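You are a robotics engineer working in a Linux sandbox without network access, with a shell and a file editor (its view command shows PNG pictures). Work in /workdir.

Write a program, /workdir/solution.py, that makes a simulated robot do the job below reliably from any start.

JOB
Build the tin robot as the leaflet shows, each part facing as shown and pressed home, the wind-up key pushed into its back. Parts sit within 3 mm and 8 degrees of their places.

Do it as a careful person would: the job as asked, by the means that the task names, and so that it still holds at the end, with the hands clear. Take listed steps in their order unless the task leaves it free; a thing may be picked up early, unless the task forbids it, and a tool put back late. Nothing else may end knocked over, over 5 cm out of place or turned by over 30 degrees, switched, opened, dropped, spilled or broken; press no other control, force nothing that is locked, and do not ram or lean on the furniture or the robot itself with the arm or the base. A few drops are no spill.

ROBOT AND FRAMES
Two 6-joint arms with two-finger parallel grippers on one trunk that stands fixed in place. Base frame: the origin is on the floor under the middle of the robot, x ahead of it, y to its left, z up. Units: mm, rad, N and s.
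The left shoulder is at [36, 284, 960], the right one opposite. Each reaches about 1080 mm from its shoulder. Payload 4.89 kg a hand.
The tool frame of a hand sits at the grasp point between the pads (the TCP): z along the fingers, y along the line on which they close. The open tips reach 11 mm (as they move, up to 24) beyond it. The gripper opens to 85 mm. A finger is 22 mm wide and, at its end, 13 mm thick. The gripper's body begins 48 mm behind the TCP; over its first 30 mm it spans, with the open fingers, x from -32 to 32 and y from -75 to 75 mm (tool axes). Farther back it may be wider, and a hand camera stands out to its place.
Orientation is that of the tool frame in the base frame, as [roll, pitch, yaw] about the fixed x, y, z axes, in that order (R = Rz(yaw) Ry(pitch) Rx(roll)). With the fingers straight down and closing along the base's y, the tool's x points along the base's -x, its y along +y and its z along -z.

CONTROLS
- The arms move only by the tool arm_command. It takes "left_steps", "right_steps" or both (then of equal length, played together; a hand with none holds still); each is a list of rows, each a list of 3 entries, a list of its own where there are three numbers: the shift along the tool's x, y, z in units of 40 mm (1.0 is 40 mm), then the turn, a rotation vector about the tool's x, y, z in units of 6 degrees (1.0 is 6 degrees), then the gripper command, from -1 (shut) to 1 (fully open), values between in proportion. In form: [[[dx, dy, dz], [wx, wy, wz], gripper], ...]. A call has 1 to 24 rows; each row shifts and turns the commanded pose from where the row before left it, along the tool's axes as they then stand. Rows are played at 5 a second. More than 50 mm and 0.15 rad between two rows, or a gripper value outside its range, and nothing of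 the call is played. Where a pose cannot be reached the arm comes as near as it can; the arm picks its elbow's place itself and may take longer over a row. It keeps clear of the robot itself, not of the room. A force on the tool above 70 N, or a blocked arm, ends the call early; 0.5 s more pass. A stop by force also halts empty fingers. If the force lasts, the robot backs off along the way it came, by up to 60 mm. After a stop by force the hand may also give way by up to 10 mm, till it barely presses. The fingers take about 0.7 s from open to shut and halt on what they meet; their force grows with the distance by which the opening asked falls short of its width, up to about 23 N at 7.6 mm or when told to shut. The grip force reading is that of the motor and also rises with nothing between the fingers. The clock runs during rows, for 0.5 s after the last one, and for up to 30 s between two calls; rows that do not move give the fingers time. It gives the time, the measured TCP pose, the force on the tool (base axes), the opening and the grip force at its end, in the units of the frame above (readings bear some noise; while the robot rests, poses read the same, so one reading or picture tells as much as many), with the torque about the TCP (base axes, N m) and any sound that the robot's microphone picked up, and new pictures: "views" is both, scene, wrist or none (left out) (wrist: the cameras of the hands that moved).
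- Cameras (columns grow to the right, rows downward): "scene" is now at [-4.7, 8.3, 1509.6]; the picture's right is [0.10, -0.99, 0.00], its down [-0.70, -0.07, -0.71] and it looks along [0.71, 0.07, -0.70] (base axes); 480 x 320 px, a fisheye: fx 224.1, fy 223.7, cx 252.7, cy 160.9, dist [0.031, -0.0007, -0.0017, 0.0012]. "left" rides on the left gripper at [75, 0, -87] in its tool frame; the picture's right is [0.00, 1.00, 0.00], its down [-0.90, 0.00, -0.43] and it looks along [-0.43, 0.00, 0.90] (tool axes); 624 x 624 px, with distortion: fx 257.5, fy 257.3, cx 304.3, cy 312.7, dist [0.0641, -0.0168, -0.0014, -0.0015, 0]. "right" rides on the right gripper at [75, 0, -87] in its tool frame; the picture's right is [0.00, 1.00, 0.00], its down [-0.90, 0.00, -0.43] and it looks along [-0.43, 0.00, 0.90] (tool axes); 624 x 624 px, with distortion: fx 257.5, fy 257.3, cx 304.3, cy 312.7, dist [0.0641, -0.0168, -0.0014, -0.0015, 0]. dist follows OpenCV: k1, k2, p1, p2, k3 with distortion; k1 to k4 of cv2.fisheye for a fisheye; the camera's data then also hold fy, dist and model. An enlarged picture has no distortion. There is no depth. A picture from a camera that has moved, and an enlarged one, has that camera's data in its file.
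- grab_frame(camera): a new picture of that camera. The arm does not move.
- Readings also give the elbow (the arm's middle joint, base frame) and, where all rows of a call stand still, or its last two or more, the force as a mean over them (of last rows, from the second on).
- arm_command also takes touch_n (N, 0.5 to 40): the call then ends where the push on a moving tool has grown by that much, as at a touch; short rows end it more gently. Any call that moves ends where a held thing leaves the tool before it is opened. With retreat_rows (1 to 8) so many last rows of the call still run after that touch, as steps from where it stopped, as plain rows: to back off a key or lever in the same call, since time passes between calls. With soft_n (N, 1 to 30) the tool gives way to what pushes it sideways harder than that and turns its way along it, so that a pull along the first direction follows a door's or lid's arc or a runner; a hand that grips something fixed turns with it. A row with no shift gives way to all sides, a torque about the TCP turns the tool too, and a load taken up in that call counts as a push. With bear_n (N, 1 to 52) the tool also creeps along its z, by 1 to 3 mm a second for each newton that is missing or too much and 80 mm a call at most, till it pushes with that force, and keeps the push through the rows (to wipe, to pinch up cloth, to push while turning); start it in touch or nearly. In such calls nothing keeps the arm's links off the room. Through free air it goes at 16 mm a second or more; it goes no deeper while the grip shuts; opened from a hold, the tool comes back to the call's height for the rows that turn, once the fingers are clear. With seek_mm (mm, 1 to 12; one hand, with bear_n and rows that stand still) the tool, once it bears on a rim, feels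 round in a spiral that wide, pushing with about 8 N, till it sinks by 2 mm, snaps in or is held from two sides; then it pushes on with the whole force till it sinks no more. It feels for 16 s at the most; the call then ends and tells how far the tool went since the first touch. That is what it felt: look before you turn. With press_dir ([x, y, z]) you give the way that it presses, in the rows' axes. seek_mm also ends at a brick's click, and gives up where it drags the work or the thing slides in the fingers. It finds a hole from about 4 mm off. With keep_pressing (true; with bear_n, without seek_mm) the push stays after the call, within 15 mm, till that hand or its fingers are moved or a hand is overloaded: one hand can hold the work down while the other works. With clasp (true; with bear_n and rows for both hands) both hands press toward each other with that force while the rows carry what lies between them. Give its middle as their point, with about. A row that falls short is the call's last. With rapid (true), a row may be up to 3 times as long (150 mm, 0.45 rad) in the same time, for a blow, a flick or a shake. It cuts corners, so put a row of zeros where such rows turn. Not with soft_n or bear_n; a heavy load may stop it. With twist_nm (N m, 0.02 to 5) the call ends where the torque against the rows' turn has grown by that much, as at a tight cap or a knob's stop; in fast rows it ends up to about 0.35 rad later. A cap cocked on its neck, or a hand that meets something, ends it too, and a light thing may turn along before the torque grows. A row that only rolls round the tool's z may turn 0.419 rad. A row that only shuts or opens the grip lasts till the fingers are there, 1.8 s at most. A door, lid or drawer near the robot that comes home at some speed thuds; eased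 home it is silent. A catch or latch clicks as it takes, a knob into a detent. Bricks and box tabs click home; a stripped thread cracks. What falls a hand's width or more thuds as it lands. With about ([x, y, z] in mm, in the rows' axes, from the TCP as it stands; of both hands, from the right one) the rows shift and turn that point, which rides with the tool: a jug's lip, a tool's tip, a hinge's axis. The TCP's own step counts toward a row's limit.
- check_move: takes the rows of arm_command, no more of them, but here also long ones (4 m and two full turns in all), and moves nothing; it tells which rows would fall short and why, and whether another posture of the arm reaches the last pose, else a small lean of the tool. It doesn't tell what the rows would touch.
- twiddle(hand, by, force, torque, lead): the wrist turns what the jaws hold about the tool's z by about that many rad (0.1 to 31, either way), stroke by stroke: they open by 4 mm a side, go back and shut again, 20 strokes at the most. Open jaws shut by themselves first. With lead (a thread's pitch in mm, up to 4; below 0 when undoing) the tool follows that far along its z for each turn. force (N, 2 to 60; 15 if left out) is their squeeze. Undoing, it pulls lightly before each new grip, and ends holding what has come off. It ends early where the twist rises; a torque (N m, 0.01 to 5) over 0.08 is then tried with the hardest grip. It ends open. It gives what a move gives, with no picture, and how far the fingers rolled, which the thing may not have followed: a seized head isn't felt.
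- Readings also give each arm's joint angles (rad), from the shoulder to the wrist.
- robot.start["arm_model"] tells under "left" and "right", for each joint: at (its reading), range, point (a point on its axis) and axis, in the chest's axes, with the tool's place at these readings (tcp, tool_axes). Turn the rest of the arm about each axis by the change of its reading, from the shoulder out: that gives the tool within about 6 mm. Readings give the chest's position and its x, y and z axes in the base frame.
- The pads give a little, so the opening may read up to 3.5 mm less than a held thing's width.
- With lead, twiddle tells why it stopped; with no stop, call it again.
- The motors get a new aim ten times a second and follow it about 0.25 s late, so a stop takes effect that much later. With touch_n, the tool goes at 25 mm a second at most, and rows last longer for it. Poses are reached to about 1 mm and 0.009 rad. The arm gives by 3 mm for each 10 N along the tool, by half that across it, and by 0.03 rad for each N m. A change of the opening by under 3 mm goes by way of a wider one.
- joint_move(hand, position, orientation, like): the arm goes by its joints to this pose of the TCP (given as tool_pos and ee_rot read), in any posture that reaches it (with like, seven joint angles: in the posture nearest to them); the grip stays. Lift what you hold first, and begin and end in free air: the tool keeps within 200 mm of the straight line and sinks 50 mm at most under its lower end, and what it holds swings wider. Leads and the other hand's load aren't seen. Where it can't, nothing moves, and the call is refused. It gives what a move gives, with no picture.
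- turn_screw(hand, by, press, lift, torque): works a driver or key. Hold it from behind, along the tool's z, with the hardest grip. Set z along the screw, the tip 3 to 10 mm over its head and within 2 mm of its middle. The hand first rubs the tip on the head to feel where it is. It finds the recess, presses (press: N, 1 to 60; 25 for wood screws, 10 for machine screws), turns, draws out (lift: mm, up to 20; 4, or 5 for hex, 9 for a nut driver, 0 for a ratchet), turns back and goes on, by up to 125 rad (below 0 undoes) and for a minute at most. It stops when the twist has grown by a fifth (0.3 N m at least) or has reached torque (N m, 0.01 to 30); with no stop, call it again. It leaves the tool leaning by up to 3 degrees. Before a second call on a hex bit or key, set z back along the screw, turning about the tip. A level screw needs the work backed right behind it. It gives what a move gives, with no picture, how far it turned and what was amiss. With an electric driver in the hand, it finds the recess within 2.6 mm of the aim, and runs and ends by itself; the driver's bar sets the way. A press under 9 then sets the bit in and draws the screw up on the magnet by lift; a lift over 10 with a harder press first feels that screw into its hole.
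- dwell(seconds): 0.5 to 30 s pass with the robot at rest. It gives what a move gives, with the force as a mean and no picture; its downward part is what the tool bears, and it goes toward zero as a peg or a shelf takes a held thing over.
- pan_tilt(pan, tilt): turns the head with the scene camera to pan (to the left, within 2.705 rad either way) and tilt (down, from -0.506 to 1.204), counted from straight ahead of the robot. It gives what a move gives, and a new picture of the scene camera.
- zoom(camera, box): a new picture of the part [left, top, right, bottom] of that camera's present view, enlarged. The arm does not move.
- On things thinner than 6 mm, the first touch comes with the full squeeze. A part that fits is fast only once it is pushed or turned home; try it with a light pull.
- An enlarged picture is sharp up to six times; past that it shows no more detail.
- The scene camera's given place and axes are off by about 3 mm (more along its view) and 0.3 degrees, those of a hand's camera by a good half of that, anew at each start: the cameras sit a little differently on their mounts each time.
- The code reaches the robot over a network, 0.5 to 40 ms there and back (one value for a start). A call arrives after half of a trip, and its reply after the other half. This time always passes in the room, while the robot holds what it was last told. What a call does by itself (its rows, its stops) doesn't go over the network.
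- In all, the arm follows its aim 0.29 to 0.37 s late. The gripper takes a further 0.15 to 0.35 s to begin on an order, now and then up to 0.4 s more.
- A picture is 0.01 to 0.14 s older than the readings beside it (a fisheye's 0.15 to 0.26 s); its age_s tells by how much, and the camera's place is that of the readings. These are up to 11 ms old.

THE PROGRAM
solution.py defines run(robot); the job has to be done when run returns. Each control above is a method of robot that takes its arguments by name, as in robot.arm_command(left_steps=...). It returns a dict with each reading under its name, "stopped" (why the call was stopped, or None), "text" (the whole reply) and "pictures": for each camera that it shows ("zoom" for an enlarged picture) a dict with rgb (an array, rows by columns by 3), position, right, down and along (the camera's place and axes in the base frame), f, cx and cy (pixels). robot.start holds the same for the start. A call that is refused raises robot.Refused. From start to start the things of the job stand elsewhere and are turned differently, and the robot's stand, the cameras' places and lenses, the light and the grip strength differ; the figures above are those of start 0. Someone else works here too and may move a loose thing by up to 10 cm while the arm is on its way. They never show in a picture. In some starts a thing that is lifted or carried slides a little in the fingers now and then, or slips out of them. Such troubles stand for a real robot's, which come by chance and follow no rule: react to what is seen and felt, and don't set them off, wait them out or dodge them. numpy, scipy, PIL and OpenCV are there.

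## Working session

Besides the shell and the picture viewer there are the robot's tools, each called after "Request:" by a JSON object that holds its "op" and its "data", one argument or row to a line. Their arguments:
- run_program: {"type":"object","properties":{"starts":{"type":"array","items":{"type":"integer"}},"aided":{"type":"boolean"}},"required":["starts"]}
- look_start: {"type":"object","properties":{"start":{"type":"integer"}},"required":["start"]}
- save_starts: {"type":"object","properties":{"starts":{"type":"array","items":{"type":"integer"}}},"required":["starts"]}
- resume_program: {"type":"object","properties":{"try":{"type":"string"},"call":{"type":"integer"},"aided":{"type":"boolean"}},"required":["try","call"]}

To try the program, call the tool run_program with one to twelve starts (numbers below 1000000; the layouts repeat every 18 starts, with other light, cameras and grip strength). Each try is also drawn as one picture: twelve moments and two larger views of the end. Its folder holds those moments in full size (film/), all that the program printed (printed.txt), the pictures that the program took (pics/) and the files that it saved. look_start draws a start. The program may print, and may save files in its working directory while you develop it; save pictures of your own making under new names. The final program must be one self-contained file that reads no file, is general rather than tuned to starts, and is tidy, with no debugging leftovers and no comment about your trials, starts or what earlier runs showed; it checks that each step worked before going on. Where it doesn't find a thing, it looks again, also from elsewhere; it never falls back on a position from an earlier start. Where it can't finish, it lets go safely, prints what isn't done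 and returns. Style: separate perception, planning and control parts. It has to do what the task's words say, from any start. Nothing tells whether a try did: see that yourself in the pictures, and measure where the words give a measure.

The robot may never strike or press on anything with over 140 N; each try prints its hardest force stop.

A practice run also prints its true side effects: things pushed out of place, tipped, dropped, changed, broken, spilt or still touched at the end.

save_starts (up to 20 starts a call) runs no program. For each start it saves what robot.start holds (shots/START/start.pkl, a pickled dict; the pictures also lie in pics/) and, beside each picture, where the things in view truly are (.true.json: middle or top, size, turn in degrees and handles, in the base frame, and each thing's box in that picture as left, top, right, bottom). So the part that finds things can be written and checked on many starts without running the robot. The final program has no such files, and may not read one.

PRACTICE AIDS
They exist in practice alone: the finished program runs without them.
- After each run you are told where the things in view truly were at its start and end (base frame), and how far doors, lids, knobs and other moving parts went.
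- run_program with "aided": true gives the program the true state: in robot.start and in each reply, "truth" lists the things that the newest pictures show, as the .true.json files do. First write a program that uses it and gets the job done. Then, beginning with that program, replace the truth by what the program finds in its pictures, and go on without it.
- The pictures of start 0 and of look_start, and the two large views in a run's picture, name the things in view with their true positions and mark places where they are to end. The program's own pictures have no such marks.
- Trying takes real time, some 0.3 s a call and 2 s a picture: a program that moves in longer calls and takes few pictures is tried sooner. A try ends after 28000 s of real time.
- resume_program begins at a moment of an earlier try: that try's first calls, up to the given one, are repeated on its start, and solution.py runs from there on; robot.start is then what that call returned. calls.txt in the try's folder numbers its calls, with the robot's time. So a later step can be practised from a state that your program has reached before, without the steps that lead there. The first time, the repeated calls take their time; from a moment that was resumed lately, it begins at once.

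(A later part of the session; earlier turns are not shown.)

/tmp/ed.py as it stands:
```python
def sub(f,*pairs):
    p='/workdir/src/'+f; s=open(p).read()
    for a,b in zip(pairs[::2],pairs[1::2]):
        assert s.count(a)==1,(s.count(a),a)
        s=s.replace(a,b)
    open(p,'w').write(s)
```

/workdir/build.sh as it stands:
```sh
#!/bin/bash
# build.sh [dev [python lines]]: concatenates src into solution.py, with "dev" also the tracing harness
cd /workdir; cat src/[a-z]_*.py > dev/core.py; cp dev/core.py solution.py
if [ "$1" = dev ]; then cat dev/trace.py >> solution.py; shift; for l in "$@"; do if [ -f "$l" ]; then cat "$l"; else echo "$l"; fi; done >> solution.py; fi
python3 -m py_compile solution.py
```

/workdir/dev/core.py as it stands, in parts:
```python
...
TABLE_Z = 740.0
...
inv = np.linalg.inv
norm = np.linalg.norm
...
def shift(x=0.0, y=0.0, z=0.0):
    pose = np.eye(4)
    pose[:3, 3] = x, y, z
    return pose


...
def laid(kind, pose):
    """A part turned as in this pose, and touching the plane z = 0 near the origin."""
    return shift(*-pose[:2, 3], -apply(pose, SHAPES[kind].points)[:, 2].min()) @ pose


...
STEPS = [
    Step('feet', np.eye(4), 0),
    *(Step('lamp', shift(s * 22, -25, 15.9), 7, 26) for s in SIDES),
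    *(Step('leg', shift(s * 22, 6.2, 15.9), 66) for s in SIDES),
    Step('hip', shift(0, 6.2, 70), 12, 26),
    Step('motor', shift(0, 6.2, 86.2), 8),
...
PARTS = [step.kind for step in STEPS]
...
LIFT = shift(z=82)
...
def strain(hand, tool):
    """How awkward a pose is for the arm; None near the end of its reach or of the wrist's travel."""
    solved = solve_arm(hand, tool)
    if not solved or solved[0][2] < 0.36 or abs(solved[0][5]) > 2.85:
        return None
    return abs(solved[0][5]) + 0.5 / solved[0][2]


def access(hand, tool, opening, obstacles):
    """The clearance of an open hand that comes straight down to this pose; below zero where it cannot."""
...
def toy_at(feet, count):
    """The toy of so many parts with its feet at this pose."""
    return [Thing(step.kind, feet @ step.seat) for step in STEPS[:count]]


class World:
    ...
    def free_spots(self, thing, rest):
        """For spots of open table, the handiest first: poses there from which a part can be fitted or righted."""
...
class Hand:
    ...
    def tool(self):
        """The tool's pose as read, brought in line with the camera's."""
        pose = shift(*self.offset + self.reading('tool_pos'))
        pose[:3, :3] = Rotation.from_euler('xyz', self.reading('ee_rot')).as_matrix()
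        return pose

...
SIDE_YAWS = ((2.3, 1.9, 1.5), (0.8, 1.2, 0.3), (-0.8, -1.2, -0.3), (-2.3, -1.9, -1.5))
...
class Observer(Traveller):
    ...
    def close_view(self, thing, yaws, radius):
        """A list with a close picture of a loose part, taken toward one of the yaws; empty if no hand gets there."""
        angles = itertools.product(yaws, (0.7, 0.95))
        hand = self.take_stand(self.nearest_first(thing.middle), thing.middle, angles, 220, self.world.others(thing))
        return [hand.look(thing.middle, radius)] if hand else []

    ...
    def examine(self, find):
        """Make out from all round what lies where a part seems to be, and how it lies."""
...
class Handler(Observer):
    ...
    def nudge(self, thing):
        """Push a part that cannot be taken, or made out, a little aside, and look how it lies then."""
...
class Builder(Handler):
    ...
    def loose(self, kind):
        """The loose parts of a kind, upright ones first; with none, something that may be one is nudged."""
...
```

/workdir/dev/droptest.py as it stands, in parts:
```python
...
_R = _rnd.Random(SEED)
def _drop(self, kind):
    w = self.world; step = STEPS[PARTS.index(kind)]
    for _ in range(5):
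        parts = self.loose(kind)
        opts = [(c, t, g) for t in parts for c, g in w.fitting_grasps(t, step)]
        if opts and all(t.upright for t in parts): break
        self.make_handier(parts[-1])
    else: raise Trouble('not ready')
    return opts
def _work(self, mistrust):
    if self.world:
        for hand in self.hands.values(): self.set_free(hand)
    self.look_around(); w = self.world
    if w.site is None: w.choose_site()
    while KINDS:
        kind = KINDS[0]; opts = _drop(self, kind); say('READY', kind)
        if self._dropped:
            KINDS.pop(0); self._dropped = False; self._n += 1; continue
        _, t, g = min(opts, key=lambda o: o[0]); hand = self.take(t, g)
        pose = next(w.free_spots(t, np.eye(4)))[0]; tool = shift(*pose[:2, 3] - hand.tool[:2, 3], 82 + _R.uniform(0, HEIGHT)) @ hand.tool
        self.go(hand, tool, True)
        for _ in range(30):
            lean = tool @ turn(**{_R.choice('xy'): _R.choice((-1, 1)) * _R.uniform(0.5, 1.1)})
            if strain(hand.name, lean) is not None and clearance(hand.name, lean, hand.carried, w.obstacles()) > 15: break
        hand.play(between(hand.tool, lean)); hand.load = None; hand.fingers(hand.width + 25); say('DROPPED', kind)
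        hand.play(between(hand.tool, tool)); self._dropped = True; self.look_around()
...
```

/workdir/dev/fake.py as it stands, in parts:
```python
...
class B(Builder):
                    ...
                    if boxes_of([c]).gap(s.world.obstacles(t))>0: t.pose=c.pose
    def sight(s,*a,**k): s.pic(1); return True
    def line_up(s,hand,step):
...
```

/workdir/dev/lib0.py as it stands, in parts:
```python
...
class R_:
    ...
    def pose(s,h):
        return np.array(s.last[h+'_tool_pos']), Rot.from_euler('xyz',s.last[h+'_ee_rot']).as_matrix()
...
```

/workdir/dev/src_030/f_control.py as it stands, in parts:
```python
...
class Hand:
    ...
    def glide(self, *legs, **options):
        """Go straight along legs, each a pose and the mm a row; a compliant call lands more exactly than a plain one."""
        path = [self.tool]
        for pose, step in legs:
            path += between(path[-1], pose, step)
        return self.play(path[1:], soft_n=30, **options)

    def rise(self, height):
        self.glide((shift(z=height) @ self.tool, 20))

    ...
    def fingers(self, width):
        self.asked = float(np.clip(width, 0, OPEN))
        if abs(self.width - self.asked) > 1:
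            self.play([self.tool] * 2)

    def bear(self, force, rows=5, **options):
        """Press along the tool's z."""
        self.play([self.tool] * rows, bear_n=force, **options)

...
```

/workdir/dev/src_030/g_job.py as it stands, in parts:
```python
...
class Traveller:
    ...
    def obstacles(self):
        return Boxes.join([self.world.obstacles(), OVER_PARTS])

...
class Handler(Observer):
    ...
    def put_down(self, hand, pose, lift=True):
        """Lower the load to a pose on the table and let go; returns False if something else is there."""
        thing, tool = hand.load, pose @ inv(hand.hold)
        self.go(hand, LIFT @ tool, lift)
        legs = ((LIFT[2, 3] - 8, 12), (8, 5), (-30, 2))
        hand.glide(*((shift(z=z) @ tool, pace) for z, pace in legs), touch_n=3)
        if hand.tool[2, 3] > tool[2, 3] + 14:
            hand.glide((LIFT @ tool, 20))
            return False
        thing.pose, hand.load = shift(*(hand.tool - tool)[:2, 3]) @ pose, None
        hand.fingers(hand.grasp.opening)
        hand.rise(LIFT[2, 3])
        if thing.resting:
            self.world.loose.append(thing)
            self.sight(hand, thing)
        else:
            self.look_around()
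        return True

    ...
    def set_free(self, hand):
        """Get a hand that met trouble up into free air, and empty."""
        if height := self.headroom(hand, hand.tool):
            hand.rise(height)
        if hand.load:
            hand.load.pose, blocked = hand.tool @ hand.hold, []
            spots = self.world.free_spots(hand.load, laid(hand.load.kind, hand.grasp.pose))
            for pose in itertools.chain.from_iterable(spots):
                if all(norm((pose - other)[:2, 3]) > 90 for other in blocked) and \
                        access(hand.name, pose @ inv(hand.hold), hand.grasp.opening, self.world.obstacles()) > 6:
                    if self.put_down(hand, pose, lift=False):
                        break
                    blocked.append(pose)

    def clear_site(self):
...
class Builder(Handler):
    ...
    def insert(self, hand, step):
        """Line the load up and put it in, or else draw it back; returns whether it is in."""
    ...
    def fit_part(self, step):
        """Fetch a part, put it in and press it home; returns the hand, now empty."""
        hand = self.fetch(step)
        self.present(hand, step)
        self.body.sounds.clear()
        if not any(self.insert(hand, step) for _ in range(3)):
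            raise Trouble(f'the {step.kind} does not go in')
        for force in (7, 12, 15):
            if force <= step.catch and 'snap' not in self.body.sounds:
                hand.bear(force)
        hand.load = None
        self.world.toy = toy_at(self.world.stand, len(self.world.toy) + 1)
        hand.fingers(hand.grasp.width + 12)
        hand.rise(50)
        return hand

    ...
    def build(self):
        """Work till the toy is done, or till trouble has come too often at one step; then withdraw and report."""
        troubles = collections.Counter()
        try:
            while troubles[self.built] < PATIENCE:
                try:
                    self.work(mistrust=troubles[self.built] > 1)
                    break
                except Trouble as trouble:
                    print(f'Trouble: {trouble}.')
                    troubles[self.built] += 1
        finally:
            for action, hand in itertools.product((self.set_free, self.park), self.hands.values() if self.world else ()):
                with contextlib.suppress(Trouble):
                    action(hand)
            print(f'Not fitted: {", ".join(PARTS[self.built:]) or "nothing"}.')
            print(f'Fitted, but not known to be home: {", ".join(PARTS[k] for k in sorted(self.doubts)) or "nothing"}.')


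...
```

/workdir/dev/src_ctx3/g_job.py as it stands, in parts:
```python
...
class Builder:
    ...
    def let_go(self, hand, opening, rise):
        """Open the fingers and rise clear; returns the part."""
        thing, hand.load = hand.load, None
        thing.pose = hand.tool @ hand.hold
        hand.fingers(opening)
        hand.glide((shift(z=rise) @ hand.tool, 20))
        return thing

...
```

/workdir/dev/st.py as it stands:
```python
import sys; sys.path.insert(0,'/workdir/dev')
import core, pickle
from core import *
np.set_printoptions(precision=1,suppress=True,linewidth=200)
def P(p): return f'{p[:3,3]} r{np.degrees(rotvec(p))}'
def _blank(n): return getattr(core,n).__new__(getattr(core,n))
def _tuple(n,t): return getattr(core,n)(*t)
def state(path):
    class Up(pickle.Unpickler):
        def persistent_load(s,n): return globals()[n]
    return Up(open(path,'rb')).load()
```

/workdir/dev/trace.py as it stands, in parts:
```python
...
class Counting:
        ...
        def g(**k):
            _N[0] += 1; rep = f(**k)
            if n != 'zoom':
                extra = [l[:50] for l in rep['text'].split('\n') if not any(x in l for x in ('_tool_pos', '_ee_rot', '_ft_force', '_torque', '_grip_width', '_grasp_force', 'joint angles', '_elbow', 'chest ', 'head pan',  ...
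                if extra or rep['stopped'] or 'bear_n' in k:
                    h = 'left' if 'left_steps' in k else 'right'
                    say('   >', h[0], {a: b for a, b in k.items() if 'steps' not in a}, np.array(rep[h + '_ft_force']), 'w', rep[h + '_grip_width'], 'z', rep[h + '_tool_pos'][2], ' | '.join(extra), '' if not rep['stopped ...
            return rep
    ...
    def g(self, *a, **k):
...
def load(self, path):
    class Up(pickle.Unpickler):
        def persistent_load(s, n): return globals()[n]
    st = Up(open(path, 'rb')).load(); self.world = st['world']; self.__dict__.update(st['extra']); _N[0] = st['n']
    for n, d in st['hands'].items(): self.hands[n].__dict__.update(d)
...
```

```bash
cd /workdir; for r in runs/02[3-9]* runs/030*; do echo $r; grep -A3 "SLIP" $r/trace.txt | grep -v "   > \|  fit\|== state\|^--" | cut -c1-170; done; grep -h "TROUBLE" runs/02[6-9]*/trace.txt runs/030*/trace.txt | sed 's/.*TROUBLE//' | sort | uniq -c
```

```text
runs/023_start2
runs/024_start2
runs/025_start0
runs/026_start0
runs/027_start1
[275 c111]   SLIP leg w 0.3 [771.  -61.4 899.2]
[275 c111] TROUBLE in go the leg slipped
[618 c267]   SLIP arm w 0.0 [ 837.6  244.  1000.5]
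[618 c267] TROUBLE in go the arm slipped
runs/027_start2
[597 c264]   SLIP arm w 0.1 [ 708.5 -348.   906.7]
[597 c264] TROUBLE in go the arm slipped
runs/027_start3
[423 c174]   SLIP hip w 0.0 [749.8 164.4 899.1]
[423 c174] TROUBLE in go the hip slipped
runs/027_start4
[437 c187]   SLIP panel w 0.1 [ 771.4 -288.1  999.4]
[437 c187] TROUBLE in go the panel slipped
runs/028_start5
[182 c84]   SLIP aerial w 0.1 [ 744.4 -240.1  850.1]
[182 c84] TROUBLE in go the aerial slipped
[198 c99]   find ['aerial'] [38, 39, 40, 41, 42, 43, 44, 45] [('aerial 713.4,-181.9,170', np.float64(0.75))]
[250 c120]   SLIP feet w 0.0 [780.2  65.9 903.2]
[250 c120] TROUBLE in go the feet slipped
[266 c135]   find ['feet'] [51, 52, 53, 54, 55, 56, 57, 58] [('feet 784.6,60.8,1', np.float64(0.68))]
[339 c160]   SLIP lamp w 0.1 [812.3  43.7 899.4]
[339 c160] TROUBLE in go the lamp slipped
[356 c175]   find ['lamp'] [64, 65, 66, 67, 68, 69, 70, 71] [('lamp 859.5,38.4,-151', np.float64(0.75))]
[388 c187]   SLIP lamp w 0.1 [871.6   3.7 899.9]
[388 c187] TROUBLE in go the lamp slipped
[405 c202]   find ['lamp'] [75, 76, 77, 78, 79, 80, 81, 82] [('lamp 850.1,24.0,61 up[-0.  1. -0.]', np.float64(0.68))]
[586 c290]   SLIP leg w 0.3 [750.8 -85.  890. ]
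[586 c290] TROUBLE in go the leg slipped
[632 c315]   SLIP leg w 0.0 [ 793.1 -184.4  900. ]
[632 c315] TROUBLE in go the leg slipped
runs/028_start6
[102 c46]   SLIP aerial w 0.1 [771.6 189.1 860.9]
[102 c46] TROUBLE in go the aerial slipped
[120 c61]   find ['aerial'] [21, 22, 23, 24, 25, 26, 27, 28] [('aerial 794.4,110.4,-134', np.float64(0.77))]
[151 c72]   SLIP feet w 0.0 [683.1  84.5 902.9]
[151 c72] TROUBLE in go the feet slipped
[167 c87]   find ['feet'] [32, 33, 34, 35, 36, 37, 38, 39] [('feet 684.9,84.0,-3', np.float64(0.86))]
[274 c135]   SLIP lamp w 0.0 [ 739.  -201.7  903.1]
[274 c135] TROUBLE in go the lamp slipped
[290 c150]   find ['lamp'] [56, 57, 58, 59, 60, 61, 62, 63] [('lamp 766.5,-281.6,-144', np.float64(0.86))]
[380 c198]   SLIP leg w 0.0 [804.7 203.5 899.1]
[380 c198] TROUBLE in go the leg slipped
[425 c224]   SLIP leg w 0.0 [678.1  81.3 900.6]
[425 c224] TROUBLE in go the leg slipped
[536 c282]   SLIP hip w 0.1 [725.4  86.6 899.4]
[536 c282] TROUBLE in go the hip slipped
[809 c419]   SLIP motor w 0.0 [688.1  30.4 899.4]
[809 c419] TROUBLE in go the motor slipped
[965 c498]   SLIP chest w 0.0 [735.6 212.5 899.4]
[965 c498] TROUBLE in go the chest slipped
[1170 c597]   SLIP yoke w 0.1 [ 653.6  -67.9 1000.8]
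[1170 c597] TROUBLE in go the yoke slipped
[1294 c662]   SLIP arm w 0.0 [ 872.7 -246.8  952.5]
[1294 c662] TROUBLE in go the arm slipped
runs/029_start7
[137 c57]   SLIP aerial w 0.0 [725.9  -7.3 848.1]
[137 c57] TROUBLE in go the aerial slipped
[155 c73]   find ['aerial'] [23, 24, 25, 26, 27, 28, 29, 30] [('aerial 705.8,-16.9,-144', np.float64(0.71))]
[210 c90]   SLIP aerial w 0.0 [713.2 -37.6 856.9]
[210 c90] TROUBLE in go the aerial slipped
[226 c105]   find ['feet', 'aerial'] [36, 37, 38, 39, 40, 41, 42, 43] [('feet 668.2,-96.4,67', np.float64(0.87)), ('aerial 705.7,-16.4,-144', np.float64(0.72))]
[370 c141]   SLIP feet w 0.0 [663.5 -68.2 901.9]
[370 c141] TROUBLE in go the feet slipped
[386 c156]   find ['feet'] [55, 56, 57, 58, 59, 60, 61, 62] [('feet 663.3,-80.2,19', np.float64(0.88))]
[493 c183]   SLIP lamp w 0.0 [648.4 -24.8 898.1]
[493 c183] TROUBLE in go the lamp slipped
[510 c198]   find ['lamp'] [70, 71, 72, 73, 74, 75, 76, 77] [('lamp 674.3,-115.8,-172', np.float64(0.82))]
[558 c216]   SLIP lamp w 0.0 [ 671.9 -116.2  901.8]
[558 c216] TROUBLE in go the lamp slipped
[575 c231]   find ['lamp', 'lamp'] [83, 84, 85, 86, 87, 88, 89, 90] [('lamp 936.6,-138.4,-170', np.float64(0.8)), ('lamp 634.4,-143.8,132 up[-0.  1. -0.]', np.float64(0.6
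[773 c316]   SLIP leg w 0.0 [700.1 314.4 899.6]
[773 c316] TROUBLE in go the leg slipped
[887 c360]   SLIP leg w 0.1 [787.6  41.9 875.2]
[887 c360] TROUBLE in go the leg slipped
[1007 c407]   SLIP hip w 0.0 [726.9 170.9 860.7]
[1007 c407] TROUBLE in go the hip slipped
[1144 c472]   SLIP chest w 0.0 [618.2 103.1 998.9]
[1144 c472] TROUBLE in go the chest slipped
runs/029_start8
[204 c77]   SLIP leg w 0.1 [ 769.5 -121.6  898.9]
[204 c77] TROUBLE in go the leg slipped
[219 c92]   find ['feet', 'leg'] [34, 35, 36, 37, 38, 39, 40, 41] [('feet 928.7,40.6,-88', np.float64(0.78)), ('leg 771.0,-27.4,-155', np.float64(0.62))]
[359 c125]   SLIP feet w 0.1 [800.3  45.1 900.2]
[359 c125] TROUBLE in go the feet slipped
[377 c141]   find ['feet'] [52, 53, 54, 55, 56, 57, 58, 59] [('feet 920.2,44.0,-88', np.float64(0.79))]
[477 c168]   SLIP lamp w 0.2 [715.2 -51.9 899.8]
[477 c168] TROUBLE in go the lamp slipped
[493 c183]   find ['lamp'] [67, 68, 69, 70, 71, 72, 73, 74] [('lamp 775.1,-237.5,-142', np.float64(0.77))]
[544 c200]   SLIP lamp w 0.0 [718.1 -71.3 900.5]
[544 c200] TROUBLE in go the lamp slipped
[560 c215]   find ['lamp', 'lamp'] [80, 81, 82, 83, 84, 85, 86, 87] [('lamp 775.4,-237.6,163', np.float64(0.76)), ('lamp 726.5,-160.7,172', np.float64(0.76))]
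[755 c301]   SLIP leg w 0.2 [716.5 168.8 899.1]
[755 c301] TROUBLE in go the leg slipped
[874 c348]   SLIP hip w 0.1 [659.1 176.5 899.5]
[874 c348] TROUBLE in go the hip slipped
[983 c397]   SLIP motor w 0.0 [713.1 -77.  899.9]
[983 c397] TROUBLE in go the motor slipped
[1086 c443]   SLIP chest w 0.0 [782.  289.5 930.5]
[1086 c443] TROUBLE in go the chest slipped
[1200 c482]   SLIP aerial w 0.1 [673.1 166.7 848.9]
[1200 c482] TROUBLE in go the aerial slipped
[1408 c565]   SLIP panel w 0.2 [ 820.7 -207.2  999.5]
[1408 c565] TROUBLE in go the panel slipped
[1604 c653]   SLIP yoke w 0.0 [860.2 230.3 999.2]
[1604 c653] TROUBLE in go the yoke slipped
[1731 c706]   SLIP arm w 0.3 [ 781.9 -197.   953. ]
[1731 c706] TROUBLE in go the arm slipped
[1882 c745]   SLIP arm w 0.0 [ 774.1 -183.5  976.5]
[1882 c745] TROUBLE in go the arm slipped
[2217 c858]   SLIP collar w 0.1 [ 637.8  -49.9 1000.8]
[2217 c858] TROUBLE in go the collar slipped
[2406 c918]   SLIP head w 0.0 [ 813.9  -28.9 1000.9]
[2406 c918] TROUBLE in go the head slipped
[2536 c977]   SLIP beacon w 0.0 [ 764.5 -151.1  850.8]
[2536 c977] TROUBLE in go the beacon slipped
[2629 c1025]   SLIP aerial w 0.2 [ 799.2 -121.3  849.6]
[2629 c1025] TROUBLE in go the aerial slipped
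runs/030_start8
[766 c342]   SLIP panel w 0.0 [ 769.6 -480.4  788.3]
[766 c342] TROUBLE in put_down the panel slipped
[784 c358]   find ['panel'] [131, 132, 133, 134, 135, 136, 137, 138] [('panel 726.6,-464.8,-17 up[ 0.  1. -0.]', np.float64(0.82))]
[917 c403]   SLIP panel w 0.0 [ 720.6 -431.9  866.9]
[917 c403] TROUBLE in go the panel slipped
[932 c418]   find ['panel'] [152, 153, 154, 155, 156, 157, 158, 159] [('panel 745.3,-458.1,45 up[-0.  1. -0.]', np.float64(0.81))]
[1321 c561]   SLIP hip w 0.0 [ 903.1 -152.6  900.6]
[1321 c561] TROUBLE in go the hip slipped
[1337 c576]   find ['hip'] [206, 207, 208, 209, 210, 211, 212, 213] [('hip 971.2,128.6,-40', np.float64(0.73))]
      7  in do_step the chest is not to be seen
      7  in do_step the hip cannot be gripped for fitting
      3  in do_step there is no way to take the leg
      6  in go the aerial slipped
      5  in go the arm slipped
      1  in go the beacon slipped
      3  in go the chest slipped
      1  in go the collar slipped
      4  in go the feet slipped
      1  in go the head slipped
      5  in go the hip slipped
      7  in go the lamp slipped
      1  in go the left hand has no free way
      9  in go the leg slipped
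      2  in go the motor slipped
      3  in go the panel slipped
      2  in go the yoke slipped
      1  in put_down the panel slipped
      7  in take the arm is not where it should be
      1  in take the chest is not where it should be
      2  in take the feet is not where it should be
      8  in take the fingers did not find the aerial
      1  in take the fingers did not find the hip
      1  in take the fingers did not find the lamp
      1  in take the fingers did not find the yoke
      2  in take the lamp is not where it should be
      4  in take the leg is not where it should be
```

```bash
cd /workdir; python3 - <<'EOF'
p='/workdir/dev/droptest.py'; s=open(p).read()
s=s.replace("""        kind = KINDS[0]; opts""","""        if KINDS[0].startswith('nudge:'):
            self._n += 1; self.nudge(self.loose(KINDS.pop(0)[6:])[0]); continue
        kind = KINDS[0]; opts""")
s=s.replace("tool = shift(*pose[:2, 3] - hand.tool[:2, 3], 82 + _R.uniform(0, HEIGHT)) @ hand.tool","tool = shift(z=82 + _R.uniform(0, HEIGHT)) @ min((p @ g.grip for p in poses), key=lambda p: strain(hand.name, p) or 99)")
s=s.replace("pose = next(w.free_spots(t, np.eye(4)))[0];","poses = next(p for p in w.free_spots(t, np.eye(4)) if p[0][1, 3] * hand.sign > 0);")
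s=s.replace("    w = self.world; step = STEPS[PARTS.index(kind)]\n","    w = self.world; step = STEPS[PARTS.index(kind)]\n")
open(p,'w').write(s)
EOF
./build.sh dev "SEED=2" "HEIGHT=20" "KINDS=['nudge:key','nudge:arm','hip','hip','yoke','feet','head','hip','leg']" "TIME_CAP=1400" dev/droptest.py
```

```text
(no output)
```

Request:
{"op": "run_program", "data": {
  "starts": [9]
}}

```text
start 9: the program ran to its end; ended at 1408 s after 478 calls; force stops 0; side effects: tr hips on the floor; tr aerial0 on the floor; picture: runs/031_start9/film.png
truly, at the start (base frame, mm): robot foot unit middle [807.0, 344.0, 781.0], turned -88.0 degrees; ribbed leg middle [692.0, 268.0, 767.0], turned -149.0 degrees; ribbed leg middle [923.0, 48.0, 767.0], turned -127.0 degrees; clockwork motor middle [754.0, -82.0, 762.0], turned 46.0 degrees; dial panel middle [828.0, -185.0, 761.0], turned -52.0 degrees; wind-up key middle [663.0, 65.0, 747.0], turned 104.0 degrees; neck collar middle [820.0, -371.0, 744.0], turned -101.0 degrees; toe lamp middle [963.0, 161.0, 747.0], turned -42.0 degrees; toe lamp middle [837.0, -41.0, 747.0], turned 13.0 degrees; hip block middle [658.0, 473.0, 752.0], turned 170.0 degrees; chest shell middle [640.0, 178.0, 771.0], turned 156.0 degrees; shoulder yoke middle [883.0, 164.0, 765.0], turned -103.0 degrees; claw arm middle [826.0, 483.0, 752.0], turned 58.0 degrees; claw arm middle [950.0, -66.0, 752.0], turned 162.0 degrees; robot head middle [786.0, 180.0, 761.0], turned 152.0 degrees; head beacon middle [792.0, -245.0, 749.0], turned -179.0 degrees
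truly, at the end (base frame, mm): robot foot unit middle [807.0, 344.0, 781.0], turned -88.0 degrees; ribbed leg middle [692.0, 268.0, 767.0], turned -149.0 degrees; ribbed leg middle [923.0, 48.0, 767.0], turned -127.0 degrees; clockwork motor middle [754.0, -82.0, 762.0], turned 46.0 degrees; dial panel middle [828.0, -185.0, 761.0], turned -52.0 degrees; wind-up key middle [656.0, 49.0, 747.0], turned 75.0 degrees; neck collar middle [820.0, -371.0, 744.0], turned -101.0 degrees; toe lamp middle [963.0, 161.0, 747.0], turned -42.0 degrees; toe lamp middle [837.0, -41.0, 747.0], turned 13.0 degrees; hip block middle [600.0, 361.0, 28.0], turned 26.0 degrees; chest shell middle [621.0, 206.0, 771.0], turned 161.0 degrees; shoulder yoke middle [883.0, 164.0, 765.0], turned -103.0 degrees; claw arm middle [813.0, 482.0, 752.0], turned 43.0 degrees; claw arm middle [950.0, -66.0, 752.0], turned 162.0 degrees; robot head middle [786.0, 180.0, 761.0], turned 152.0 degrees; head beacon middle [792.0, -245.0, 749.0], turned -179.0 degrees
Trouble: there is no way to get at the hip.
Trouble: there is no way to get at the hip.
Trouble: the hip is not to be seen.
Trouble: there is no way to get at the hip.
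Trouble: there is no way to get at the hip.
Not fitted: leg, leg, hip, motor, chest, panel, key, yoke, arm, arm, collar, head, beacon, aerial, aerial.
Fitted, but not known to be home: nothing.
parts 0 time 1408.3 calls 478 cpu 725
```

```bash
cd /workdir; grep -v "  fit \|== state\|calib\|badge\| find \[\|  shut" runs/031_start9/trace.txt | cut -c1-170
```

```text
[81 c37] found feet 807.6,344.4,-88; key 663.6,65.0,105; chest 640.5,177.6,157; beacon 792.0,-244.9,-150; lamp 836.9,-41.6,-159; collar 819.9,-371.4,-170; lamp 963.4,161.
[81 c37]   NUDGE key 663.6,65.0,105
[137 c66]   ident ['key'] [27, 28, 29, 30] key 656.7,49.5,75 0.42 12s
[137 c66] found key 656.7,49.5,75 
[137 c66]   NUDGE arm 826.1,483.1,57
[204 c94]   ident ['arm'] [39, 40, 41, 42] arm 813.7,482.7,43 0.4 15s
[204 c94] found arm 813.7,482.7,43 
[204 c94] READY hip
[232 c99]   took hip 658.8,473.5,170 left w 57.0 (57.0) tilt 0 [0.2 0.  0.3] r[0. 0. 0.]
[239 c102] DROPPED hip
[278 c126]   ident ['hip'] [52, 53, 54, 55] hip 700.7,448.6,-144 0.36 14s
[296 c128] found hip 700.8,448.4,-144 
[296 c128] READY hip
[296 c128] READY hip
[308 c133]   took hip 700.5,448.6,-145 left w 56.7 (57.0) tilt 0 [0.3 0.  0.7] r[0. 0. 0.]
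[313 c136]    > l {} [ 0.3  0.9 -0.4] w 81.9 z 860.5 heard: thud, thud 
[315 c136] DROPPED hip
[359 c157]   ident ['aerial', 'hip'] [66, 67] aerial 972.2,87.2,133 0.55 5s
[382 c166]   ident ['aerial', 'chest', 'hip'] [68, 69, 70, 71] chest 641.0,178.1,156 0.4 41s
[440 c176]   ident ['aerial', 'hip'] [] None 0.0 0s
[461 c184] found aerial 972.2,87.2,133; chest 641.0,178.1,156 MISSING hip aerial
[461 c184]   NUDGE hip 1170.1,405.7,38 up[ 0.  0. -1.]
[461 c184] TROUBLE in nudge there is no way to get at the hip
[508 c206]   ident ['aerial', 'chest', 'hip'] [89, 90, 91, 92] chest 641.1,178.1,156 0.39 40s
[550 c213]   ident ['aerial', 'hip'] [94, 95] aerial 972.6,87.3,133 0.58 4s
[593 c223]   ident ['aerial', 'hip'] [] None 0.0 0s
[612 c231] found chest 640.8,178.3,156; aerial 972.6,87.3,133 MISSING hip aerial
[612 c231]   NUDGE hip 1170.4,406.4,41 up[ 0.  0. -1.]
[612 c231] TROUBLE in nudge there is no way to get at the hip
[653 c250]   ident ['aerial', 'hip'] [112, 113] aerial 972.4,87.4,134 0.55 4s
[676 c259]   ident ['aerial', 'chest', 'hip'] [114, 115, 116, 117] chest 640.9,178.1,156 0.42 40s
[743 c273]   ident ['aerial', 'hip'] [121, 122, 123, 124] None 0.0 9s
[779 c285] found aerial 972.4,87.4,134; chest 640.9,178.1,157 MISSING hip aerial
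[779 c285]   NUDGE hip 676.3,232.5,166 up[-1.  0.  0.]
[840 c313]   ident ['aerial', 'chest', 'hip'] [139, 140, 141, 142] chest 621.6,206.1,161 0.38 37s
[887 c320]   ident ['aerial', 'hip'] [144, 145] aerial 972.4,87.3,134 0.52 4s
[909 c329]   ident ['aerial', 'chest', 'hip'] [146, 147, 148, 149] chest 621.7,206.1,161 0.4 41s
[970 c340]   ident ['aerial', 'hip'] [] None 0.0 0s
[989 c348] found aerial 972.4,87.3,134; chest 621.5,206.1,161 MISSING hip aerial
[1030 c367]   ident ['aerial', 'hip'] [167, 168] aerial 972.3,87.5,133 0.61 4s
[1051 c376]   ident ['aerial', 'chest', 'hip'] [169, 170, 171, 172] chest 621.6,206.1,161 0.39 38s
[1118 c388]   ident ['aerial', 'hip'] [] None 0.0 0s
[1140 c396] found aerial 972.3,87.5,133; chest 621.9,206.5,161 MISSING hip aerial
[1140 c396]   NUDGE hip 1159.6,411.8,-135
[1140 c396] TROUBLE in nudge there is no way to get at the hip
[1183 c415]   ident ['aerial', 'hip'] [190, 191] aerial 972.4,87.3,134 0.54 5s
[1206 c424]   ident ['aerial', 'chest', 'hip'] [192, 193, 194, 195] chest 621.7,206.0,161 0.36 40s
[1272 c435]   ident ['aerial', 'hip'] [] None 0.0 0s
[1292 c443] found aerial 972.4,87.3,134; chest 621.4,206.3,161 MISSING hip aerial
[1292 c443]   NUDGE hip 1161.0,415.4,-134
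[1292 c443] TROUBLE in nudge there is no way to get at the hip
[1334 c462]   ident ['aerial', 'hip'] [213, 214] aerial 972.7,87.3,133 0.48 4s
[1356 c471]   ident ['aerial', 'chest', 'hip'] [215, 216, 217, 218] chest 621.7,206.2,161 0.4 38s
```

```bash
cd /workdir; ./build.sh; wc solution.py; awk 'length>120 {print FILENAME": "FNR": "length}' src/*.py | wc -l; awk 'length>120 {print FILENAME": "FNR": "length}' src/*.py | awk '{print $3}' | sort -n | uniq -c; python3 -m pyflakes solution.py 2>&1 | head; python3 - <<'EOF'
import ast,re
src=open('/workdir/solution.py').read(); t=ast.parse(src)
names=set()
for n in ast.walk(t):
    if isinstance(n,(ast.FunctionDef,ast.ClassDef)): names.add(n.name)
for n in t.body:
    if isinstance(n,ast.Assign):
        for x in ast.walk(n.targets[0]):
            if isinstance(x,ast.Name): names.add(x.id)
for n in sorted(names):
    if len(re.findall(r'\b'+n+r'\b',src))<2: print('unused',n)
print([n.name for n in ast.walk(t) if isinstance(n,ast.FunctionDef) and not ast.get_docstring(n) and n.end_lineno-n.lineno>5 and n.name!='__init__'])
EOF
```

```text
  2107  13078 107292 solution.py
39
      5 121
      8 122
      5 123
      5 124
      7 125
      3 126
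      2 128
      1 129
      1 132
      1 134
      1 153
python3.13: No module named pyflakes
unused run
['feet_shape', 'hip_shape', 'chest_shape', 'panel_shape', 'yoke_shape', 'arm_shape', 'head_shape', 'rows', 'call', 'route', 'take', 'do_step']
```

```bash
cd /workdir; cat > /tmp/e7.py <<'EOF'
import sys; sys.path.insert(0,'/workdir/dev')
from ed import sub
sub('g_job.py','''        if hand.load:
            hand.load.pose, blocked = hand.tool @ hand.hold, []
            spots = self.world.free_spots(hand.load, laid(hand.load.kind, hand.grasp.pose))
            for pose in itertools.chain.from_iterable(spots):
                if all(norm((pose - other)[:2, 3]) > 90 for other in blocked) and \\
                        access(hand.name, pose @ inv(hand.hold), hand.grasp.opening, self.world.obstacles()) > 6:
                    if self.put_down(hand, pose, lift=False):
                        break
                    blocked.append(pose)
''','''        if not hand.load:
            return
        hand.load.pose, blocked = hand.tool @ hand.hold, []
        spots = self.world.free_spots(hand.load, laid(hand.load.kind, hand.grasp.pose))
        for pose in itertools.chain.from_iterable(spots):
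            room = access(hand.name, pose @ inv(hand.hold), hand.grasp.opening, self.world.obstacles())
            if room > 6 and all(norm((pose - other)[:2, 3]) > 90 for other in blocked):
                if self.put_down(hand, pose, lift=False):
                    return
                blocked.append(pose)
        hand.glide((shift(z=TABLE_Z - hand.tool[2, 3]) @ hand.tool, 5), touch_n=3)
        hand.let_go(hand.grasp.opening, LIFT[2, 3])
''')
sub('g_job.py','''        thing.pose, hand.load = shift(*(hand.tool - tool)[:2, 3]) @ pose, None
        hand.fingers(hand.grasp.opening)
        hand.rise(LIFT[2, 3])
''','''        thing.pose = shift(*(hand.tool - tool)[:2, 3]) @ pose
        hand.let_go(hand.grasp.opening, LIFT[2, 3])
''')
sub('g_job.py','''        hand.load = None
        self.world.toy = toy_at(self.world.stand, len(self.world.toy) + 1)
        hand.fingers(hand.grasp.width + 12)
        hand.rise(50)
''','''        self.world.toy = toy_at(self.world.stand, len(self.world.toy) + 1)
        hand.let_go(hand.grasp.width + 12, 50)
''')
sub('f_control.py','''    def bear(self''','''    def let_go(self, width, height):
        """Open the fingers so wide, and rise clear of the load."""
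        self.load = None
        self.fingers(width)
        self.rise(height)

    def bear(self''')
sub('g_job.py','''                except Trouble as trouble:
''','''                except (Trouble, ValueError) as trouble:
''')
EOF
python3 /tmp/e7.py; ./build.sh; (python3 dev/fake.py "range(9,18)" > /tmp/s1.txt 2>&1 &); python3 dev/fake.py "range(100,106)" 0.25 > /tmp/s2.txt 2>&1; cat /tmp/s1.txt /tmp/s2.txt | cut -c1-250
```

```text
9 parts 18 t 668 calls 280 pics 105 takes 23 parks 6 cpu 9 [] 
10 parts 18 t 619 calls 258 pics 100 takes 20 parks 8 cpu 6 [] 
ld.things)
                      ~~~~~~~~^^^^^^^^^^^^^^^^^^^^^^^^^^^^^^^^^^^^^^^^^^^^^^^^^^^^^^^^^^^^^^^^^^^^^
  File "/workdir/dev/core.py", line 867, in identify
    rough = sorted((p for view in views for p in proposals(view, kinds, allowed, True)), key=lambda p: -p[0])
  File "/workdir/dev/core.py", line 867, in <genexpr>
    rough = sorted((p for view in views for p in proposals(view, kinds, allowed, True)), key=lambda p: -p[0])
                                                 ~~~~~~~~~^^^^^^^^^^^^^^^^^^^^^^^^^^^^
  File "/workdir/dev/core.py", line 682, in proposals
    size, pad = len(view.rgb), 200
                    ^^^^^^^^
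AttributeError: 'NoneType' object has no attribute 'rgb'

100 parts 4 t 322 calls 116 pics 48 takes 9 parks 5 cpu 6 [] {'Not fitted: leg, hip, motor, chest, panel, key, yoke, arm, arm, collar, head, beacon, aerial, aerial.'}
ld.things)
                      ~~~~~~~~^^^^^^^^^^^^^^^^^^^^^^^^^^^^^^^^^^^^^^^^^^^^^^^^^^^^^^^^^^^^^^^^^^^^^
  File "/workdir/dev/core.py", line 867, in identify
    rough = sorted((p for view in views for p in proposals(view, kinds, allowed, True)), key=lambda p: -p[0])
  File "/workdir/dev/core.py", line 867, in <genexpr>
    rough = sorted((p for view in views for p in proposals(view, kinds, allowed, True)), key=lambda p: -p[0])
                                                 ~~~~~~~~~^^^^^^^^^^^^^^^^^^^^^^^^^^^^
  File "/workdir/dev/core.py", line 682, in proposals
    size, pad = len(view.rgb), 200
                    ^^^^^^^^
AttributeError: 'NoneType' object has no attribute 'rgb'

101 parts 0 t 153 calls 52 pics 29 takes 3 parks 2 cpu 3 [] {'Not fitted: feet, lamp, lamp, leg, leg, hip, motor, chest, panel, key, yoke, arm, arm, collar, head, beacon, aerial, aerial.'}
ld.things)
                      ~~~~~~~~^^^^^^^^^^^^^^^^^^^^^^^^^^^^^^^^^^^^^^^^^^^^^^^^^^^^^^^^^^^^^^^^^^^^^
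  File "/workdir/dev/core.py", line 867, in identify
    rough = sorted((p for view in views for p in proposals(view, kinds, allowed, True)), key=lambda p: -p[0])
  File "/workdir/dev/core.py", line 867, in <genexpr>
    rough = sorted((p for view in views for p in proposals(view, kinds, allowed, True)), key=lambda p: -p[0])
                                                 ~~~~~~~~~^^^^^^^^^^^^^^^^^^^^^^^^^^^^
  File "/workdir/dev/core.py", line 682, in proposals
    size, pad = len(view.rgb), 200
                    ^^^^^^^^
AttributeError: 'NoneType' object has no attribute 'rgb'

102 parts 10 t 536 calls 206 pics 84 takes 16 parks 5 cpu 8 ['look_around'] {'Not fitted: yoke, arm, arm, collar, head, beacon, aerial, aerial.'}
ld.things)
                      ~~~~~~~~^^^^^^^^^^^^^^^^^^^^^^^^^^^^^^^^^^^^^^^^^^^^^^^^^^^^^^^^^^^^^^^^^^^^^
  File "/workdir/dev/core.py", line 867, in identify
    rough = sorted((p for view in views for p in proposals(view, kinds, allowed, True)), key=lambda p: -p[0])
  File "/workdir/dev/core.py", line 867, in <genexpr>
    rough = sorted((p for view in views for p in proposals(view, kinds, allowed, True)), key=lambda p: -p[0])
                                                 ~~~~~~~~~^^^^^^^^^^^^^^^^^^^^^^^^^^^^
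  File "/workdir/dev/core.py", line 682, in proposals
    size, pad = len(view.rgb), 200
                    ^^^^^^^^
AttributeError: 'NoneType' object has no attribute 'rgb'

103 parts 2 t 231 calls 77 pics 34 takes 5 parks 3 cpu 4 [] {'Not fitted: lamp, leg, leg, hip, motor, chest, panel, key, yoke, arm, arm, collar, head, beacon, aerial, aerial.'}
ld.things)
                      ~~~~~~~~^^^^^^^^^^^^^^^^^^^^^^^^^^^^^^^^^^^^^^^^^^^^^^^^^^^^^^^^^^^^^^^^^^^^^
  File "/workdir/dev/core.py", line 867, in identify
    rough = sorted((p for view in views for p in proposals(view, kinds, allowed, True)), key=lambda p: -p[0])
  File "/workdir/dev/core.py", line 867, in <genexpr>
    rough = sorted((p for view in views for p in proposals(view, kinds, allowed, True)), key=lambda p: -p[0])
                                                 ~~~~~~~~~^^^^^^^^^^^^^^^^^^^^^^^^^^^^
  File "/workdir/dev/core.py", line 682, in proposals
    size, pad = len(view.rgb), 200
                    ^^^^^^^^
AttributeError: 'NoneType' object has no attribute 'rgb'

104 parts 0 t 83 calls 28 pics 22 takes 1 parks 2 cpu 1 ['few calib views'] {'Not fitted: feet, lamp, lamp, leg, leg, hip, motor, chest, panel, key, yoke, arm, arm, collar, head, beacon, aerial, aerial.'}
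ld.things)
                      ~~~~~~~~^^^^^^^^^^^^^^^^^^^^^^^^^^^^^^^^^^^^^^^^^^^^^^^^^^^^^^^^^^^^^^^^^^^^^
  File "/workdir/dev/core.py", line 867, in identify
    rough = sorted((p for view in views for p in proposals(view, kinds, allowed, True)), key=lambda p: -p[0])
  File "/workdir/dev/core.py", line 867, in <genexpr>
    rough = sorted((p for view in views for p in proposals(view, kinds, allowed, True)), key=lambda p: -p[0])
                                                 ~~~~~~~~~^^^^^^^^^^^^^^^^^^^^^^^^^^^^
  File "/workdir/dev/core.py", line 682, in proposals
    size, pad = len(view.rgb), 200
                    ^^^^^^^^
AttributeError: 'NoneType' object has no attribute 'rgb'

105 parts 0 t 102 calls 33 pics 24 takes 1 parks 3 cpu 1 [] {'Not fitted: feet, lamp, lamp, leg, leg, hip, motor, chest, panel, key, yoke, arm, arm, collar, head, beacon, aerial, aerial.'}
```

```bash
cd /workdir; python3 - <<'EOF'
p='/workdir/dev/fake.py'; s=open(p).read()
s=s.replace("    def sight(s,*a,**k)","""    def examine(s,find):
        n=len([v for yaws in SIDE_YAWS for v in s.close_view(find,yaws,75)])
        if n<3: s.body.robot.notes.append(f'examine {n}')
    def sight(s,*a,**k)""")
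open(p,'w').write(s)
EOF
sleep 20; cat /tmp/s1.txt | cut -c1-200; (python3 dev/fake.py "range(106,114)" 0.25 > /tmp/s1.txt 2>&1 &); python3 dev/fake.py "range(100,106)" 0.25 > /tmp/s2.txt 2>&1; sleep 30; cat /tmp/s1.txt /tmp/s2.txt | cut -c1-250
```

```text
9 parts 18 t 668 calls 280 pics 105 takes 23 parks 6 cpu 9 [] 
10 parts 18 t 619 calls 258 pics 100 takes 20 parks 8 cpu 6 [] 
11 parts 18 t 691 calls 285 pics 106 takes 23 parks 5 cpu 10 [] 
12 parts 18 t 734 calls 305 pics 110 takes 25 parks 8 cpu 9 [] 
13 parts 18 t 706 calls 289 pics 107 takes 24 parks 6 cpu 10 [] 
106 parts 18 t 976 calls 381 pics 160 takes 29 parks 7 cpu 18 ['look_around', 'look_around'] {'Trouble: the beacon is not to be seen.'}
107 parts 18 t 776 calls 312 pics 119 takes 24 parks 7 cpu 11 [] 
108 parts 18 t 841 calls 325 pics 142 takes 24 parks 9 cpu 10 ['look_around', 'look_around'] {'Trouble: the beacon is not to be seen.'}
109 parts 18 t 997 calls 376 pics 136 takes 31 parks 8 cpu 16 [] 
110 parts 18 t 723 calls 290 pics 112 takes 23 parks 3 cpu 9 [] 
111 parts 18 t 894 calls 351 pics 134 takes 28 parks 8 cpu 12 ['examine 2'] 
112 parts 18 t 810 calls 316 pics 121 takes 25 parks 5 cpu 12 [] 
113 parts 18 t 952 calls 371 pics 150 takes 28 parks 11 cpu 14 ['look_around', 'look_around'] {'Trouble: the beacon is not to be seen.'}
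100 parts 18 t 798 calls 322 pics 122 takes 27 parks 5 cpu 14 [] 
101 parts 18 t 633 calls 259 pics 105 takes 21 parks 2 cpu 11 [] 
102 parts 18 t 756 calls 304 pics 117 takes 24 parks 5 cpu 11 ['look_around'] 
103 parts 18 t 933 calls 355 pics 138 takes 28 parks 4 cpu 14 [] 
104 parts 18 t 772 calls 313 pics 120 takes 26 parks 3 cpu 10 ['few calib views'] 
105 parts 18 t 790 calls 310 pics 116 takes 25 parks 6 cpu 10 [] 
```

```bash
cd /workdir; ./build.sh dev "TIME_CAP=2400"; rm -rf dev/src_032; cp -r src dev/src_032
```

```text
(no output)
```

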